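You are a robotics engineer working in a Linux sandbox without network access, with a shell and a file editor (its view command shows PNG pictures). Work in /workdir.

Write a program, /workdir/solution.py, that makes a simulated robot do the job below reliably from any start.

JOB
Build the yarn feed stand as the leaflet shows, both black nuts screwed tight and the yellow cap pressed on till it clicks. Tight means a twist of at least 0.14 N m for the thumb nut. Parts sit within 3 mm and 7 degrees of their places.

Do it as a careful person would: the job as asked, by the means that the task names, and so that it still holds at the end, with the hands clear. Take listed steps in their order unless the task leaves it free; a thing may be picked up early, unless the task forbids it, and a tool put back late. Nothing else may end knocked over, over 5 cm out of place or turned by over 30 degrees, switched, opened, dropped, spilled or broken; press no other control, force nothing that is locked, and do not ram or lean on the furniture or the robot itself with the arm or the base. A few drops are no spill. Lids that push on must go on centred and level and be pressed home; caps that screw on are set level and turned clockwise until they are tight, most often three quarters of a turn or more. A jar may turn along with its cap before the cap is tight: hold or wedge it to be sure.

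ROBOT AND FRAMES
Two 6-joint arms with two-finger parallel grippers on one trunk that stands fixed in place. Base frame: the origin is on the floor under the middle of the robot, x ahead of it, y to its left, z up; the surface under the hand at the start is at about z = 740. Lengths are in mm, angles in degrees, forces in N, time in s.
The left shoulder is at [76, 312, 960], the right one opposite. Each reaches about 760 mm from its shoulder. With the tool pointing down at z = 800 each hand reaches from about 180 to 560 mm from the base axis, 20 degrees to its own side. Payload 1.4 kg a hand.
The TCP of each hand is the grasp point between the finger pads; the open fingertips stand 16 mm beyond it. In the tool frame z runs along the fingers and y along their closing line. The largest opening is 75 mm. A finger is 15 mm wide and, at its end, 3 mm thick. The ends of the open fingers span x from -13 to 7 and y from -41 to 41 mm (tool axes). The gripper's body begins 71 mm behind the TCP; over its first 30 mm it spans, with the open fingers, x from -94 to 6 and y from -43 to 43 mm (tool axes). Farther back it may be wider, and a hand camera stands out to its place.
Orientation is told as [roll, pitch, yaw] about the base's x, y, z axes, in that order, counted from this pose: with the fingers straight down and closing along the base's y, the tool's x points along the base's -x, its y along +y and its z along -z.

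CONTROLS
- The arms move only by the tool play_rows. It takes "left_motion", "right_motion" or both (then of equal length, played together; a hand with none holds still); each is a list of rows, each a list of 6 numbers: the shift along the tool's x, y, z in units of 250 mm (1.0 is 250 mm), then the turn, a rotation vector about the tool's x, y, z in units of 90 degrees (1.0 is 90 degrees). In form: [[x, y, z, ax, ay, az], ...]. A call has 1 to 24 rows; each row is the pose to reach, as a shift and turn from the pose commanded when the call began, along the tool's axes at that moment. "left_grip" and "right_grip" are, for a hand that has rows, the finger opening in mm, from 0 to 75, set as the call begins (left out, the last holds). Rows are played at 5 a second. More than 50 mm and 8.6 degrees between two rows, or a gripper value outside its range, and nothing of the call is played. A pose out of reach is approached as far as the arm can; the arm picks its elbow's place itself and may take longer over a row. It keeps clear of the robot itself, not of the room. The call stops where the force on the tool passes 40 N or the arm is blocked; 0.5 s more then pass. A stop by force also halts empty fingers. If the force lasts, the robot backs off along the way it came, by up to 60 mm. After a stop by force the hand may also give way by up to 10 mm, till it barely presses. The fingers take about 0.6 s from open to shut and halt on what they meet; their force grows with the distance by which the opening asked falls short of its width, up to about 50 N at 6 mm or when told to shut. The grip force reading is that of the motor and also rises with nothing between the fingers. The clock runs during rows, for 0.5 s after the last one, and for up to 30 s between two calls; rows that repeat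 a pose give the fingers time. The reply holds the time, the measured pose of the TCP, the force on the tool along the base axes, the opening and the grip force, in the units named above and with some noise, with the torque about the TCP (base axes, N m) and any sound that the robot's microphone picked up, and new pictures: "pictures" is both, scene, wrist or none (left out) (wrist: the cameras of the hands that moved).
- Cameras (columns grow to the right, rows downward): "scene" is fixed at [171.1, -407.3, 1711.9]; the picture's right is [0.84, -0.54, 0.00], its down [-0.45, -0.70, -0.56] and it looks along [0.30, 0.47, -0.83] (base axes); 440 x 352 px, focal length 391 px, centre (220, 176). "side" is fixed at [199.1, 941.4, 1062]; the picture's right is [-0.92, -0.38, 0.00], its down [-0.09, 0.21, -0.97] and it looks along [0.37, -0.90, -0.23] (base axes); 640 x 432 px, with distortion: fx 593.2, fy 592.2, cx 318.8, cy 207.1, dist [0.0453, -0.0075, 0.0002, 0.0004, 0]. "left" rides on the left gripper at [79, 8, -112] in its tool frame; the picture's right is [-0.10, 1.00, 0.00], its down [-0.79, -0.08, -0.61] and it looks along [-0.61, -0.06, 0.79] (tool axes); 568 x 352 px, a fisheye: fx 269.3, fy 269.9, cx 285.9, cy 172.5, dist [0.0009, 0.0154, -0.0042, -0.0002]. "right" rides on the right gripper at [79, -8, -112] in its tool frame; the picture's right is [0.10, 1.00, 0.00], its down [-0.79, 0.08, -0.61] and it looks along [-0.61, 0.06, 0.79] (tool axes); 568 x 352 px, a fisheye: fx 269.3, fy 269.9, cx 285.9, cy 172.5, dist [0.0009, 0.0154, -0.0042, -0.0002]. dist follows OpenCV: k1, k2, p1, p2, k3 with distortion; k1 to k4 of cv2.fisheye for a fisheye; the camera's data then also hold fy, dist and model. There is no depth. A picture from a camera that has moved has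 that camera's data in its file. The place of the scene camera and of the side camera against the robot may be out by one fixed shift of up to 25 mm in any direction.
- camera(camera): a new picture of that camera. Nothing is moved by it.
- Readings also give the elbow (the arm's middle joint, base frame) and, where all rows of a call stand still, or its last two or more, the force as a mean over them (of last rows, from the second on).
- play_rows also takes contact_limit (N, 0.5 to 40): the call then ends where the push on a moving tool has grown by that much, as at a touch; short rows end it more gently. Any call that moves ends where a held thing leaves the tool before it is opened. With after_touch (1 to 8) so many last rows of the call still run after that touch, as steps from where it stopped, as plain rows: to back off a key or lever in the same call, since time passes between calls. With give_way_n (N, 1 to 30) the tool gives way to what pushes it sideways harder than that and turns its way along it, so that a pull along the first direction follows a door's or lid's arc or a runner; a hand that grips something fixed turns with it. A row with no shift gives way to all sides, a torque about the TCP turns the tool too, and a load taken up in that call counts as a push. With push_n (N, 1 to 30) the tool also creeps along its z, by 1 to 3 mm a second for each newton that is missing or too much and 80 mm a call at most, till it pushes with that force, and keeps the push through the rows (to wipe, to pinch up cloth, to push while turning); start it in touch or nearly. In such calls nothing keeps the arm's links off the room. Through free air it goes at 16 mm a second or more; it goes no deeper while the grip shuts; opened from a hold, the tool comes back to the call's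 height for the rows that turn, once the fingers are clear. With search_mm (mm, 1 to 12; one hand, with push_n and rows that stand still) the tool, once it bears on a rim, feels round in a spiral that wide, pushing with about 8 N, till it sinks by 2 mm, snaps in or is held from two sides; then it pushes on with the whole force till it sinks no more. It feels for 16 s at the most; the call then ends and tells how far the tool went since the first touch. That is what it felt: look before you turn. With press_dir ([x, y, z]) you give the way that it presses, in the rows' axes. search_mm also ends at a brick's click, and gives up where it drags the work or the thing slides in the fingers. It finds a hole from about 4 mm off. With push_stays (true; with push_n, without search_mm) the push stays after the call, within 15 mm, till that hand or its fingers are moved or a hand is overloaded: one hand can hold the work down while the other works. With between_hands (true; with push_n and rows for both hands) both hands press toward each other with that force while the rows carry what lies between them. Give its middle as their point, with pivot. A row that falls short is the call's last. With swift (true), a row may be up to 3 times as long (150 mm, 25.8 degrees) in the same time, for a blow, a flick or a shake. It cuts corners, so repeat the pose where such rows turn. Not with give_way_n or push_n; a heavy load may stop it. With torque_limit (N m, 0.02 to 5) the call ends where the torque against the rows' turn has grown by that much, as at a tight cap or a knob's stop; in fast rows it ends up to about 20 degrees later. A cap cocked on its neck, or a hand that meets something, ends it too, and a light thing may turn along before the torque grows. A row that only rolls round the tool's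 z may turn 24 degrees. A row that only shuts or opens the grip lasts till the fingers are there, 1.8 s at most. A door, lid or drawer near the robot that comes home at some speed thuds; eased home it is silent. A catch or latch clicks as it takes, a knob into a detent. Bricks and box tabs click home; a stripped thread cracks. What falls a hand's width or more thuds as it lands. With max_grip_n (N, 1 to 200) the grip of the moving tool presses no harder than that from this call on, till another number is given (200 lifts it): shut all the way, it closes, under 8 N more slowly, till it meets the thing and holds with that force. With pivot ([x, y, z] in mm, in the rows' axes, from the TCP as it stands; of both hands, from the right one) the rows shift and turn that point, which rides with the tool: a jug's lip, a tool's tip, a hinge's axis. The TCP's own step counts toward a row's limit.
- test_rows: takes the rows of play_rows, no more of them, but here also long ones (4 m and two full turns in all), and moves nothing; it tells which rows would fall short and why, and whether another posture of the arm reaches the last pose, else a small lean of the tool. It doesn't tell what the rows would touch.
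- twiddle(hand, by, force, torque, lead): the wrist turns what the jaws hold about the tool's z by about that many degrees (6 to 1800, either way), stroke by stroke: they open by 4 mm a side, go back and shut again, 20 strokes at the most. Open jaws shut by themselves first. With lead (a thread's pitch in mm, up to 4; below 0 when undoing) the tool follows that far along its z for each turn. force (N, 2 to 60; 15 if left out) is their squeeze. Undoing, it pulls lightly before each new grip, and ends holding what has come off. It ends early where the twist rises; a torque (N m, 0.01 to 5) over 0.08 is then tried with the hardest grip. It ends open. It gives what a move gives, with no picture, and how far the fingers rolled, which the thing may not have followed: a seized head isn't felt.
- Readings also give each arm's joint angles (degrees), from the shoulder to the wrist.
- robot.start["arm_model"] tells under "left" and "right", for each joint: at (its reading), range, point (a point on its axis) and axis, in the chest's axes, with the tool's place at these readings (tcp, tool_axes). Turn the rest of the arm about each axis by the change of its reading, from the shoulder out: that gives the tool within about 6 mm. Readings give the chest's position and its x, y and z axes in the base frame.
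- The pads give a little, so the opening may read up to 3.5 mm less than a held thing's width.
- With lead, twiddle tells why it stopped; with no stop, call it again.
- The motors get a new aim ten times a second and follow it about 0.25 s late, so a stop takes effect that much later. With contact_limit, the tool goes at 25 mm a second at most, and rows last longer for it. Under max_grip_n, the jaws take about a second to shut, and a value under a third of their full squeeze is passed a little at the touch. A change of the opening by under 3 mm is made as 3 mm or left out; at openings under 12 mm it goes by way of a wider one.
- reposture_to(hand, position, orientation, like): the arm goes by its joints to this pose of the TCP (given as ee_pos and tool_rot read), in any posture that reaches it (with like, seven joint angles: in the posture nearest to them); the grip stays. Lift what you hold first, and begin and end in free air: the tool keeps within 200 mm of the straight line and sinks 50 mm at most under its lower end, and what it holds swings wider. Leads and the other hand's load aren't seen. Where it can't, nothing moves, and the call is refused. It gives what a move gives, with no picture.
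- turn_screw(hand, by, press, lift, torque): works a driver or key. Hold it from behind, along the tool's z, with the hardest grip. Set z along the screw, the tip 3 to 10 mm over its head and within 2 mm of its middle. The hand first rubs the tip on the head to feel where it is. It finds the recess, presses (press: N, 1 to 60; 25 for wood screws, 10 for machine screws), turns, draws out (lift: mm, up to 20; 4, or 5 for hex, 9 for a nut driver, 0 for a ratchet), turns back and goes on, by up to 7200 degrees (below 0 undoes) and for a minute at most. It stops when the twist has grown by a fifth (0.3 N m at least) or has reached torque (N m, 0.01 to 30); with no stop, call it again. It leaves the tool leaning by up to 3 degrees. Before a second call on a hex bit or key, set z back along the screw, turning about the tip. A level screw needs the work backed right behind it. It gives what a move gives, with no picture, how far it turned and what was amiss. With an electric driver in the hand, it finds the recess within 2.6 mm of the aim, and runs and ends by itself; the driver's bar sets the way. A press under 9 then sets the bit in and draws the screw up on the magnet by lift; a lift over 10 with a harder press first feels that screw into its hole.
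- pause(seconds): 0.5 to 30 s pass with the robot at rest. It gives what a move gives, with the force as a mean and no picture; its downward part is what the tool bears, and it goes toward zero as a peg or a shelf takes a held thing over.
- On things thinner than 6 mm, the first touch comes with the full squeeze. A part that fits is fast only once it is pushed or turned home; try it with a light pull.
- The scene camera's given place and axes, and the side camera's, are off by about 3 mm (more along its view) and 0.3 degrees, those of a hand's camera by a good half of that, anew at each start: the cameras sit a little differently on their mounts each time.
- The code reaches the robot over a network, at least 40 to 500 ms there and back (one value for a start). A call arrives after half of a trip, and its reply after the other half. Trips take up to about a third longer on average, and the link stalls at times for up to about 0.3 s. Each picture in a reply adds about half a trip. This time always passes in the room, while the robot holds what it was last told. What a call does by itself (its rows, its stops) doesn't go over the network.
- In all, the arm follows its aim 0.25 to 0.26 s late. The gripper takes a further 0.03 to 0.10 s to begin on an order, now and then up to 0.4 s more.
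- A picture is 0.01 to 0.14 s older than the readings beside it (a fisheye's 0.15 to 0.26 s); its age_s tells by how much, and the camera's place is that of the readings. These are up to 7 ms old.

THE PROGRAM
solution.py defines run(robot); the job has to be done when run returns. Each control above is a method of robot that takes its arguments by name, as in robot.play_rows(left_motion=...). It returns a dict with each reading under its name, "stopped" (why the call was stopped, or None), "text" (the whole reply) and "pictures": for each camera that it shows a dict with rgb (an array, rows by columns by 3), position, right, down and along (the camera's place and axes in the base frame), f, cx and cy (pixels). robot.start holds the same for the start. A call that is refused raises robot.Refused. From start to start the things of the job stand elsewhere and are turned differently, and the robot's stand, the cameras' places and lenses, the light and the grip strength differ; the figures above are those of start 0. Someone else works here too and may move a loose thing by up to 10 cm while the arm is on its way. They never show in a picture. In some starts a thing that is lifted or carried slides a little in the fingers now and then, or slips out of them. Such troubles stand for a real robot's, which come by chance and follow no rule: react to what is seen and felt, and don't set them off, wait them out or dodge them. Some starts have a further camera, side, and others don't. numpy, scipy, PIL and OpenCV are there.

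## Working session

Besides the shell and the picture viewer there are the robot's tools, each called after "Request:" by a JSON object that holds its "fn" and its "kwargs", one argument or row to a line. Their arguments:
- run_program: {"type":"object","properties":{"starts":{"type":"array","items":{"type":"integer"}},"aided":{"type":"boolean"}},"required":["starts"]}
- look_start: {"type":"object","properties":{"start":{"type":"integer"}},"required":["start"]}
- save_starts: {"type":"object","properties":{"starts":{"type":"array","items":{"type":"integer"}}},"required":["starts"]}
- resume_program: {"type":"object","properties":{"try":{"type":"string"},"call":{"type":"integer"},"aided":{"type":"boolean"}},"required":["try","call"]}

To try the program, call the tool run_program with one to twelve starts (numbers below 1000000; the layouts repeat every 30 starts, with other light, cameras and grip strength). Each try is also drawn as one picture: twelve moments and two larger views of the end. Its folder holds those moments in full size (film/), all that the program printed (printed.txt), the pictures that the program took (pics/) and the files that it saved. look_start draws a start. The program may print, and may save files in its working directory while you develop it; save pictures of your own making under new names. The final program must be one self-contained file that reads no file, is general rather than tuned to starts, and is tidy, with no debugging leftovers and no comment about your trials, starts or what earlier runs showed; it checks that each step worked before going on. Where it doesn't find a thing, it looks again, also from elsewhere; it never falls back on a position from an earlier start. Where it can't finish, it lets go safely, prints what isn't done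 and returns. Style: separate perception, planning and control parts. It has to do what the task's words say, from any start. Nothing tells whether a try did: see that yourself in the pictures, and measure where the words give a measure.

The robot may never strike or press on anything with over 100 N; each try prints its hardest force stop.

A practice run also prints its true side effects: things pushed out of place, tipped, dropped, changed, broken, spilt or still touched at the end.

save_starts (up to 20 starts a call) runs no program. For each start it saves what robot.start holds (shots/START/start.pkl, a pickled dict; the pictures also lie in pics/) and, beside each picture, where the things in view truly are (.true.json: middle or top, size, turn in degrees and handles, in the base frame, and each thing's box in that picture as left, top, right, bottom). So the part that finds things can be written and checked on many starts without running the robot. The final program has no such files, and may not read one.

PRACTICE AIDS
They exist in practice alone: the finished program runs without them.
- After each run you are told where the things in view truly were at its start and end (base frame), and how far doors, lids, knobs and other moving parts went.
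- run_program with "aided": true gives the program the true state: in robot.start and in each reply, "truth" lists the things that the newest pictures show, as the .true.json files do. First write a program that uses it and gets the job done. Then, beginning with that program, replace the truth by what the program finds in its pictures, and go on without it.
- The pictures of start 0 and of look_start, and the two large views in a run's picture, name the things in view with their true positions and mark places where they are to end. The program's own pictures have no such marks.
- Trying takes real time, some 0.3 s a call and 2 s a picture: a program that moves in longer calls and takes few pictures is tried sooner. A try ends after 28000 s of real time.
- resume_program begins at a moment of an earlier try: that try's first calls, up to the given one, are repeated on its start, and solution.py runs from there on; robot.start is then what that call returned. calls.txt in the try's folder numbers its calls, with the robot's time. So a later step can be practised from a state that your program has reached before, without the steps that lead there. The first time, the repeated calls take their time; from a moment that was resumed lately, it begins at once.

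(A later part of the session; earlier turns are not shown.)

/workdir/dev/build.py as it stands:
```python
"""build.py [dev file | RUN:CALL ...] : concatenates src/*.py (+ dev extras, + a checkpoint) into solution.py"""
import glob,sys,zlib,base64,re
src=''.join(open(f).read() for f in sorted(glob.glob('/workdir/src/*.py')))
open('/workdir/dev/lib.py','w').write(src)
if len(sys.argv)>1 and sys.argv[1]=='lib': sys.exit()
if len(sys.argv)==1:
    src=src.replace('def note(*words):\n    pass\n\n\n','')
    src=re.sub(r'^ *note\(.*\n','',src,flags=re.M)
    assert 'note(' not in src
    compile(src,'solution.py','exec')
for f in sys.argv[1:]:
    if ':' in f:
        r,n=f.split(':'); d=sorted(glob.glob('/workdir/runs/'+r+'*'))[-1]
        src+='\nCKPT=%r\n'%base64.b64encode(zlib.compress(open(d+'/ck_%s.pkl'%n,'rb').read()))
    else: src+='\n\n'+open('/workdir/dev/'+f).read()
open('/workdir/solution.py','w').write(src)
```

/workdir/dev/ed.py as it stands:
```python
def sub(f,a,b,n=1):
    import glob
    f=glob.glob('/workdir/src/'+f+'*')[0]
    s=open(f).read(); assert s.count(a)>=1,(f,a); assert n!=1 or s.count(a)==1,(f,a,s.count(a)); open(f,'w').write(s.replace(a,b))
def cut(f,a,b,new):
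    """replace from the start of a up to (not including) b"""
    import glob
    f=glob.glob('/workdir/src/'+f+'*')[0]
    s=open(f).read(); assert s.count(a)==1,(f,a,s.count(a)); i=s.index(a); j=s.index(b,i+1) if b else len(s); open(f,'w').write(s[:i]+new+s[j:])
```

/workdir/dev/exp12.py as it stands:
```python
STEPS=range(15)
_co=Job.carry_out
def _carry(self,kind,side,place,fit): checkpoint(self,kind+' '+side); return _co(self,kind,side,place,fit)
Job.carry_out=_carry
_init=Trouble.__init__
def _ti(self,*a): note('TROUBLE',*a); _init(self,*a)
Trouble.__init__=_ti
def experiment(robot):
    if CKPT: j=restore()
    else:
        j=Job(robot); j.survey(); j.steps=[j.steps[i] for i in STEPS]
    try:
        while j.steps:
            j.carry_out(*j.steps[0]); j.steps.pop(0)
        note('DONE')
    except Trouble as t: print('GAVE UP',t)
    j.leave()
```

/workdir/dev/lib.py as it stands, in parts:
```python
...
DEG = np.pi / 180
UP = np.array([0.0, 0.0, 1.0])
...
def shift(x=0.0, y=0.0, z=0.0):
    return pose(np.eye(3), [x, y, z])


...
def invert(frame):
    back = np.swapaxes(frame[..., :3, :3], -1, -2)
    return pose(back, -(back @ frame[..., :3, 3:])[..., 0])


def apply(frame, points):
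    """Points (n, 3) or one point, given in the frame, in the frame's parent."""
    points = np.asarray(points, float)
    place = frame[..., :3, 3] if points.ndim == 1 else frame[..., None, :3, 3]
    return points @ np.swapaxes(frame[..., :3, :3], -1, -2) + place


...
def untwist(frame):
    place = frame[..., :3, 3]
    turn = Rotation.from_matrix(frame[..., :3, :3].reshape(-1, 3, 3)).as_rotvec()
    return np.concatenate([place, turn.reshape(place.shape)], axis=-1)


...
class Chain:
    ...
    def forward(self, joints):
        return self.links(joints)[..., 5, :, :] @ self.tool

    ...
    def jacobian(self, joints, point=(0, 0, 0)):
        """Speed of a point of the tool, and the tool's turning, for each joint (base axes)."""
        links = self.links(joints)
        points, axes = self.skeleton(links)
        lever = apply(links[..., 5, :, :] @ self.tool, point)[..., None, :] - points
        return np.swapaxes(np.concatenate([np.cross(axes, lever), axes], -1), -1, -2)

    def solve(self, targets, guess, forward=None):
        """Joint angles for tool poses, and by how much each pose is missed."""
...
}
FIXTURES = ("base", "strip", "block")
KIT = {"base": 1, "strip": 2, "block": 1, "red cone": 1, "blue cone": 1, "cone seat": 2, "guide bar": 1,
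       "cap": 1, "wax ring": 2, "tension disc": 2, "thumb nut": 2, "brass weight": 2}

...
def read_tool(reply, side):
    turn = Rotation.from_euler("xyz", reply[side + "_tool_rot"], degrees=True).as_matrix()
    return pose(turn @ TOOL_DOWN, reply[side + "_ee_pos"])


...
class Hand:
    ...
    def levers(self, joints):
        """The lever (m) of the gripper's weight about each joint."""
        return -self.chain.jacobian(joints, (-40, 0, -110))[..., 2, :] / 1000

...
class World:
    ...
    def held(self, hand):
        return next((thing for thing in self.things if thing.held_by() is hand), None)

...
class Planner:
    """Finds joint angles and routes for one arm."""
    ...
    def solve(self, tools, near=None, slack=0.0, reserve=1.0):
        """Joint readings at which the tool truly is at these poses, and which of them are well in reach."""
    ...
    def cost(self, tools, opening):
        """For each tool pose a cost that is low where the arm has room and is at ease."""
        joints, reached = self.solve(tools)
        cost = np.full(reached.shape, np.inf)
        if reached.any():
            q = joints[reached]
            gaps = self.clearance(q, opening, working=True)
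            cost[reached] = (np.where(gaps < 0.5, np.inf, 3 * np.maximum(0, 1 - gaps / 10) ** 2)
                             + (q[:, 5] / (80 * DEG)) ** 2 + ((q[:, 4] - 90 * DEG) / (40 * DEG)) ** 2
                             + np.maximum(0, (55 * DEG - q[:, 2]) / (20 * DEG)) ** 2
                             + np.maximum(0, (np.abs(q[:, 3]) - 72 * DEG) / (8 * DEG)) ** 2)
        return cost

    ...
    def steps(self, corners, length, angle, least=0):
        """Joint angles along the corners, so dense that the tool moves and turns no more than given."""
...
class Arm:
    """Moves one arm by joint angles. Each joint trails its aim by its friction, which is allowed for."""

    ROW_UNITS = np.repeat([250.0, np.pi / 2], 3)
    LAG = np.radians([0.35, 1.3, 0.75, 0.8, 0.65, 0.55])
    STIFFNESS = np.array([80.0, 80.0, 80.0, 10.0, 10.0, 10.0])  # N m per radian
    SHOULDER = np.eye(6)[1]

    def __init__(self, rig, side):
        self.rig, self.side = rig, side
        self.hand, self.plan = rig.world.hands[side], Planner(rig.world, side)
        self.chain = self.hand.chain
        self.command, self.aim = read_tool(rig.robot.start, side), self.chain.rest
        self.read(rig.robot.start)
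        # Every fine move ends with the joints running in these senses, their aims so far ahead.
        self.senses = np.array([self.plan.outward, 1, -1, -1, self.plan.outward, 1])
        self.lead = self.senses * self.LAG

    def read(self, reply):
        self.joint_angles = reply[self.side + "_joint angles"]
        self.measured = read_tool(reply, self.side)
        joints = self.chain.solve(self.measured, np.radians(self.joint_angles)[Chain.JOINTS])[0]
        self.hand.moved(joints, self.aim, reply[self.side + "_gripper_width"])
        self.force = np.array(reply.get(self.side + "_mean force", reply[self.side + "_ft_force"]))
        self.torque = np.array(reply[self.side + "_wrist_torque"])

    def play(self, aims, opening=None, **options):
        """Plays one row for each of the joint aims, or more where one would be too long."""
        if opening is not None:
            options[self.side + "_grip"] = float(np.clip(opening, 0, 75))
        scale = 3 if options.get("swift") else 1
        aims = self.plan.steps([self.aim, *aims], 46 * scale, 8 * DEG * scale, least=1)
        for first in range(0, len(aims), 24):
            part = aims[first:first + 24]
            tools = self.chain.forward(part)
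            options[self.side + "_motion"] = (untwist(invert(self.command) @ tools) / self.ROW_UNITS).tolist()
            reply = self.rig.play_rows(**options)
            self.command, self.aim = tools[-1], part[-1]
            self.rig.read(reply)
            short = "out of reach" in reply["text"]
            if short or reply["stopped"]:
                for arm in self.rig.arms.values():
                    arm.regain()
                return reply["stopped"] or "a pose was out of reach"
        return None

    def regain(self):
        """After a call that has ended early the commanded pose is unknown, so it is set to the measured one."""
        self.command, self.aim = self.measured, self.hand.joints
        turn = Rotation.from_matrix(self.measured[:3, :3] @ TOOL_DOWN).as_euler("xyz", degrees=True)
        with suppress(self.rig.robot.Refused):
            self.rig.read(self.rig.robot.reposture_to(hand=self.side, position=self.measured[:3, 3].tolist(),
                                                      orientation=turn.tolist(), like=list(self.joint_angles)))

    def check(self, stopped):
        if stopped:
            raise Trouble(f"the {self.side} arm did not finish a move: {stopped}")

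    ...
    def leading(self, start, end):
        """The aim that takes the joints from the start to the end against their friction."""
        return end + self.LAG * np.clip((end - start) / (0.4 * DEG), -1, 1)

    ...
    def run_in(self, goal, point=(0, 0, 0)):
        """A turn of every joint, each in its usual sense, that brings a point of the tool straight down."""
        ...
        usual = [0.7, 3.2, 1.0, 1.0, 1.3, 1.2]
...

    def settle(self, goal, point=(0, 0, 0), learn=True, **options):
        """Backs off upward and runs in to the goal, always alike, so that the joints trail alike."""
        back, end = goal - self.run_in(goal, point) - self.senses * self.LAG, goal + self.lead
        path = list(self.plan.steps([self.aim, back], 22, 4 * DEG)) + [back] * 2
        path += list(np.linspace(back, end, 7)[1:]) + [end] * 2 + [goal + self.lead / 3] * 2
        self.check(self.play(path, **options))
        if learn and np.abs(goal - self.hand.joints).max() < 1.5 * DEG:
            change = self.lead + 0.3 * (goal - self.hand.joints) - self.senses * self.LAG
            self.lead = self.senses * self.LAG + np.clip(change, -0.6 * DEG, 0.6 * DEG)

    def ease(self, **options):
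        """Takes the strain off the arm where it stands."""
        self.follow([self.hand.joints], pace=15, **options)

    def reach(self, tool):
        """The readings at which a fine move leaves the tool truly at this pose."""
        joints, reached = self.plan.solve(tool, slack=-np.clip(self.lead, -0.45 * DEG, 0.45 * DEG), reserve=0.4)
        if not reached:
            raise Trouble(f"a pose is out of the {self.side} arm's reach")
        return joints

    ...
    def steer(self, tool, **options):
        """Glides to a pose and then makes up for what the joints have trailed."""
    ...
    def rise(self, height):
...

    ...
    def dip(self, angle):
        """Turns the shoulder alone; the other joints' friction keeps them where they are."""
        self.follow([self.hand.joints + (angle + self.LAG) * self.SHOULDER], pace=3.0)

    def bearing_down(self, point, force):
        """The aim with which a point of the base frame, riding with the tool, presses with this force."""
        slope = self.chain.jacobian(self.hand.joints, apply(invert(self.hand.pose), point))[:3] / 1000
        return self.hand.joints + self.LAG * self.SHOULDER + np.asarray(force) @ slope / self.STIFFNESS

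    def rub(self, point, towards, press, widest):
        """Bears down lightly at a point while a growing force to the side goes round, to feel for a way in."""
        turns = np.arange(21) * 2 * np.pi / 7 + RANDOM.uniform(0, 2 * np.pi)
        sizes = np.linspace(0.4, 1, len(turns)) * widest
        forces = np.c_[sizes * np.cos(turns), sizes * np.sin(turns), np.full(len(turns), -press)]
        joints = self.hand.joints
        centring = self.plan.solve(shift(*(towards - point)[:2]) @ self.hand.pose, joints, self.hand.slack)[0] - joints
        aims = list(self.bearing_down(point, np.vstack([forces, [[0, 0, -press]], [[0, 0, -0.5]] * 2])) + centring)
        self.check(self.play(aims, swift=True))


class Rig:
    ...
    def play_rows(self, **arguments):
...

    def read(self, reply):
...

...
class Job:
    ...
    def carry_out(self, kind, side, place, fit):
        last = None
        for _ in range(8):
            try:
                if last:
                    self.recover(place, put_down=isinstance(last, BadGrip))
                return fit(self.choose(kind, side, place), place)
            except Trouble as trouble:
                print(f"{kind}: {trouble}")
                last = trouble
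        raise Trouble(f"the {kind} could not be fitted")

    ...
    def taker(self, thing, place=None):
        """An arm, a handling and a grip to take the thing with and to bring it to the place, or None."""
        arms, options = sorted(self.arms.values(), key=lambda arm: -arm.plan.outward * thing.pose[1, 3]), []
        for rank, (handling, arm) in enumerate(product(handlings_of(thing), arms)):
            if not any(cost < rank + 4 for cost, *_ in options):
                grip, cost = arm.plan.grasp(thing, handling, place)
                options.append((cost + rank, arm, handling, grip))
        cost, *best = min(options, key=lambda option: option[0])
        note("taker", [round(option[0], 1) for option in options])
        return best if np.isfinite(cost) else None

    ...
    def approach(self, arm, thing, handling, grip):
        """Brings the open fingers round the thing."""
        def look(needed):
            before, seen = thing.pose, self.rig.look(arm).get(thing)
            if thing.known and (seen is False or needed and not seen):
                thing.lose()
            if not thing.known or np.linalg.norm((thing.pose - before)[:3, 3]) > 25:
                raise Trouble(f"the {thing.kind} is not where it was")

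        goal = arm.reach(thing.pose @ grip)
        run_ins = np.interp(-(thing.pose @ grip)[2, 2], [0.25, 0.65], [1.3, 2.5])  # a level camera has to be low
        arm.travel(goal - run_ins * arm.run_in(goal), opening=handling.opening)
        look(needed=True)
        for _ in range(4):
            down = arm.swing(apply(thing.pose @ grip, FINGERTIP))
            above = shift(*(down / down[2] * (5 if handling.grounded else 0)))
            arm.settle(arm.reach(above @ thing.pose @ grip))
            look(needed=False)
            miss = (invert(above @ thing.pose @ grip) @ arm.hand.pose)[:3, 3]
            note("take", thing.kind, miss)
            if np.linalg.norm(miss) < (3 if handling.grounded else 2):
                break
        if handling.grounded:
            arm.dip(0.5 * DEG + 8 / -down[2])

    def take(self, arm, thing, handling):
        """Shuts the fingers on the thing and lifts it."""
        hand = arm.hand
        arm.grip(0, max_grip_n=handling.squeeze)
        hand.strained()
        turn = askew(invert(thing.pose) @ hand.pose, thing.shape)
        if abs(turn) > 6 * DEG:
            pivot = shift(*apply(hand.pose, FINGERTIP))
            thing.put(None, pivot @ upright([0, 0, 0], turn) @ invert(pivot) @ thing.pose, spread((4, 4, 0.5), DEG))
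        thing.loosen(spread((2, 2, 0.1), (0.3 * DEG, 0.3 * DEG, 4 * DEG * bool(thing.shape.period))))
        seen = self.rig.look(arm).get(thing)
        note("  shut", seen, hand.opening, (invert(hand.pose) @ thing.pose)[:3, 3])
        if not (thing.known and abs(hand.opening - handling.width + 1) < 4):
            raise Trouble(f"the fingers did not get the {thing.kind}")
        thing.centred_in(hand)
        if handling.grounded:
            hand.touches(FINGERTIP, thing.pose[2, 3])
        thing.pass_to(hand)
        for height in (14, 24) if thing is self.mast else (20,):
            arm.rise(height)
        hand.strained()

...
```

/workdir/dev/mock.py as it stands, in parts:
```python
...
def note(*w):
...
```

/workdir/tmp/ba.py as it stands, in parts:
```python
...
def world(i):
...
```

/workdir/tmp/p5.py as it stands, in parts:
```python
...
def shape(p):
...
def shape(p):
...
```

```bash
cd /workdir && cp -r src tmp/src_024 && python3 - <<'EOF'
import sys; sys.path.insert(0,'dev')
from ed import *
sub('b','''FIXTURES = ("base", "strip", "block")
''','''FIXTURES = ("base", "strip", "block")
WEIGHTS = {"mast": 1.3, "guide bar": 0.85, "red cone": 0.65, "blue cone": 0.65}  # the other parts are light
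''')
sub('d','''                             + np.maximum(0, (55 * DEG - q[:, 2]) / (20 * DEG)) ** 2
''','''                             + np.maximum(0, (55 * DEG - q[:, 2]) / (20 * DEG)) ** 2
                             + np.maximum(0, (40 * DEG - q[:, 2]) / (4 * DEG)) ** 2
''')
sub('f','if not any(cost < rank + 4 for cost, *_ in options):','if not any(cost < rank + 1 for cost, *_ in options):')
cut('e','    LAG = np.radians','    def read(self, reply):\n        self.joint_angles','''    LAG = np.radians([0.35, 1.3, 0.75, 0.8, 0.65, 0.55])
    STIFFNESS = np.array([80.0, 80.0, 80.0, 10.0, 10.0, 10.0])  # N m per radian
    SHOULDER = np.eye(6)[1]

    def __init__(self, rig, side):
        self.rig, self.side = rig, side
        self.hand, self.plan = rig.world.hands[side], Planner(rig.world, side)
        self.chain = self.hand.chain
        self.command, self.aim, self.uplift = read_tool(rig.robot.start, side), self.chain.rest, np.zeros(6)
        self.read(rig.robot.start)
        # Every fine move ends with the joints running in these senses; the trim makes up for what they still trail.
        self.senses, self.trim = np.array([self.plan.outward, 1, -1, -1, self.plan.outward, 1]), np.zeros(6)

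''')
cut('e','    def play(self, aims','    def regain(self)','''    def lag(self, joints):
        """How far the joints trail a moving aim; the shoulder's friction grows with the arm's stretch."""
        return np.where(self.SHOULDER, 3 * DEG * max(0.3, self.hand.levers(joints)[1]), self.LAG)

    def pushing(self, joints, point, force):
        """How far the aim has to lie beyond the joints for a point of the tool to push with this force."""
        return np.asarray(force) @ self.chain.jacobian(joints, point)[:3] / 1000 / self.STIFFNESS

    def carrying(self, joints):
        """What is added to the aim to bear the held thing's weight."""
        if not (thing := self.rig.world.held(self.hand)):
            return np.zeros(6)
        middle = apply(invert(self.hand.pose) @ thing.pose, thing.shape.centre)
        return self.pushing(joints, middle, WEIGHTS.get(thing.kind, 0) * UP)

    def play(self, aims, opening=None, **options):
        """Plays one row for each of the joint aims, or more where one would be too long. Tells why it stopped."""
        if opening is not None:
            options[self.side + "_grip"] = float(np.clip(opening, 0, 75))
        scale, uplift = 3 if options.get("swift") else 1, self.carrying(aims[-1])
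        aims = self.plan.steps([self.aim + self.uplift - uplift, *aims], 46 * scale, 8 * DEG * scale, least=1)
        for first in range(0, len(aims), 24):
            part = aims[first:first + 24]
            tools = self.chain.forward(part + uplift)
            options[self.side + "_motion"] = (untwist(invert(self.command) @ tools) / self.ROW_UNITS).tolist()
            reply = self.rig.play_rows(**options)
            self.command, self.aim, self.uplift = tools[-1], part[-1], uplift
            self.rig.read(reply)
            if reply["stopped"] or "out of reach" in reply["text"]:
                for arm in self.rig.arms.values():
                    arm.regain()
                stopped = reply["stopped"] or "a pose was out of reach"
                held_by_friction = "blocked" in stopped and np.abs(aims[-1] - self.hand.joints).max() < 3 * DEG
                return None if held_by_friction else stopped
        return None

''')
sub('e','self.command, self.aim = self.measured, self.hand.joints\n','self.command, self.aim, self.uplift = self.measured, self.hand.joints, np.zeros(6)\n')
sub('e','return end + self.LAG * np.clip','return end + self.lag(end) * np.clip')
cut('e','        back, end = goal - self.run_in','    def ease(self','''        lag = self.senses * self.lag(goal)
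        back, end = goal - self.run_in(goal, point) - lag, goal + lag + self.trim
        path = list(self.plan.steps([self.aim, back], 22, 4 * DEG)) + [back] * 2
        path += list(np.linspace(back, end, 7)[1:]) + [end] * 2 + [goal + (end - goal) / 3] * 2
        self.check(self.play(path, **options))
        if learn and np.abs(goal - self.hand.joints).max() < 1.5 * DEG:
            self.trim = np.clip(self.trim + 0.3 * (goal - self.hand.joints), -0.6 * DEG, 0.6 * DEG)

''')
sub('e','''        joints, reached = self.plan.solve(tool, slack=-np.clip(self.lead, -0.45 * DEG, 0.45 * DEG), reserve=0.4)
''','''        slack = -np.clip(self.senses * self.LAG + self.trim, -0.45 * DEG, 0.45 * DEG)
        joints, reached = self.plan.solve(tool, slack=slack, reserve=0.4)
''')
sub('e','(angle + self.LAG) * self.SHOULDER','(angle + self.lag(self.hand.joints)) * self.SHOULDER')
cut('e','        slope = self.chain.jacobian(self.hand.joints, apply(invert(self.hand.pose), point))[:3] / 1000','    def rub(','''        joints = self.hand.joints
        return joints + self.lag(joints) * self.SHOULDER + self.pushing(joints, apply(invert(self.hand.pose), point), force)

''')
sub('f','arm.dip(0.5 * DEG + 8 / -down[2])','arm.dip(0.7 * DEG + 8 / -down[2])')
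sub('f','''        for height in (14, 24) if thing is self.mast else (20,):
            arm.rise(height)
''','''        start = hand.pose
        for height in (10, 22, 40) if thing is self.mast else (20,):
            arm.steer(shift(z=height) @ start, pace=7.0)
            note("  lifted", (hand.pose - start)[:3, 3], untwist(invert(start) @ hand.pose)[3:] / DEG)
''')
sub('f','for _ in range(8):\n            try:','for _ in range(12):\n            try:')
EOF
grep -n "lead\b" src/*.py; python3 dev/build.py lib; sed -n 1,200p dev/mock.py
```

```text
"""kinematic dry run of the whole job from the truths: mock.py [-m SEED] [-s steps] layouts"""
import os,sys
os.environ['OMP_NUM_THREADS']=os.environ['OPENBLAS_NUM_THREADS']='1'
sys.path.insert(0,'/workdir/dev'); sys.path.insert(0,'/workdir/tmp')
import lib,time,traceback
from lib import *
from t2 import setup
lib.checkpoint=lambda *a:None
V='-v' in sys.argv
def note(*w):
    if V: print(*w)
lib.note=note
JOB=[None]; STAT={}
def play(self,aims,opening=None,**k):
    q=self.hand.joints
    for a in aims: q=np.clip(q,a-self.LAG,a+self.LAG)
    STAT['t']+=len(aims)*.2+.8
    self.aim=np.array(aims[-1]); w=self.hand.opening
    if opening is not None:
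        w=opening; tip=apply(self.hand.pose,(0,0,6))
        if opening==0:
            for t in JOB[0].world.things:
                if t.known and t.kind not in FIXTURES and t.shape.solids[0].distance(apply(invert(t.pose),tip))<(8 if t.kind in('cap','thumb nut') else 2):
                    w=12.9 if t.kind=='guide bar' and abs(self.hand.pose[2,1])>.7 else handling_of(t).width
                if t.known and t.kind.endswith('cone') and t.shape.solids[1].distance(apply(invert(t.pose),apply(self.hand.pose,(5,0,11))))<0: w=22
        if k.get('max_grip_n')==200: JOB[0].rig.clicks+=0
    self.hand.joints,self.hand.opening=q,w; self.hand.slack=np.clip(q-self.aim,-.45*DEG,.45*DEG)
    JOB[0].rig.clicks+=1
    return None
Arm.play=play
Arm.read=lambda s,r:s.__dict__.update(force=np.zeros(3),torque=np.zeros(3))
Rig.look=lambda self,*a:{t:True for t in self.world.things if t.known}
Thing.doubt=lambda s,o:0.
Thing.centred_in=lambda s,h:None
Hand.touches=lambda *a:None
Job.tighten=lambda *a:True
_turn=getattr(Job,"turn",None)
Job.turn=lambda self,*a:(_turn(self,*a),a[1][2,3]<TABLE_Z+61.2)[1]
_route=Planner.route
def route(self,goal,*a,**k):
    start=self.hand.joints
    try: c=_route(self,goal,*a,**k)
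    except Trouble:
        if V: print('start',start/DEG,'goal',goal/DEG,self.clearance(np.array([start,goal])))
        STAT['fail']=(self,goal); raise
    g=self.clearance(self.steps([start,*c],12,4*DEG)); ends=self.clearance(np.array([start,goal]))
    if g.min()<min(ends.min(),12)-3: STAT['tight'].append('%s %.0f(%.0f,%.0f)'%(sys._getframe(2).f_code.co_name,g.min(),*ends))
    return c
Planner.route=route
def dry(i,steps=None,seed=None):
    j=JOB[0]=setup(i); out=[]; t0=time.time(); STAT.update(t=0,tight=[])
    for a in j.arms.values(): a.hand.joints=a.aim=a.plan.home()
    rng=np.random.default_rng(seed)
    for n,(kind,side,place,fit) in enumerate(j.steps):
        c=[t for t in j.world.all(kind) if t.loose()]
        if not c: out.append('no '+kind); continue
        th=max(c,key=lambda t:t.pose[1,3]*j.arms[side].plan.outward)
        if steps and n not in steps: j.lodge(th,place,place.rest); continue
        if seed is not None and kind!='mast':
            for _ in range(200):
                a=rng.uniform(0,7); f=shift(*(rng.uniform(40,100)*np.array([np.cos(a),np.sin(a)])))@th.pose@upright([0,0,0],rng.uniform(-.5,.5))
                f[2,3]=j.world.support(f[None,:3,3])[0]
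                if j.world.room_round(th,f[None]@shift(z=2.1))[0]>(12 if f[2,3]==TABLE_Z else 2.5) and f[0,3]<760: th.local=f; break
        at=th.pose[:3,3].round()
        try: fit(th,place)
        except Trouble as e:
            out.append('%d %s: %s [%s]'%(n,at[:2],e,'>'.join(f.name for f in traceback.extract_tb(e.__traceback__)[2:-1])))
            if V: raise
            j.lodge(th,place,place.rest)
            for a in j.arms.values(): a.hand.joints=a.aim=a.plan.home()
    if out or STAT['tight'] or V: print(i,'sim %.0f cpu %.0f'%(STAT['t'],time.time()-t0),out,STAT['tight'],flush=True)
if __name__=='__main__':
    a=[x for x in sys.argv[1:] if x!='-v']; seed=steps=None
    while a and a[0][0]=='-':
        if a[0]=='-m': seed=int(a[1])
        else: steps=list(map(int,a[1].split(',')))
        a=a[2:]
    for i in map(int,a) if a else range(30): dry(i,steps,None if seed is None else seed+i)
```

```bash
cd /workdir && timeout 500 python3 dev/mock.py -s 10,11,12,13,14 6 17 21 2>&1 | tail; python3 dev/build.py harness.py exp12.py
```

```text
(no output)
```

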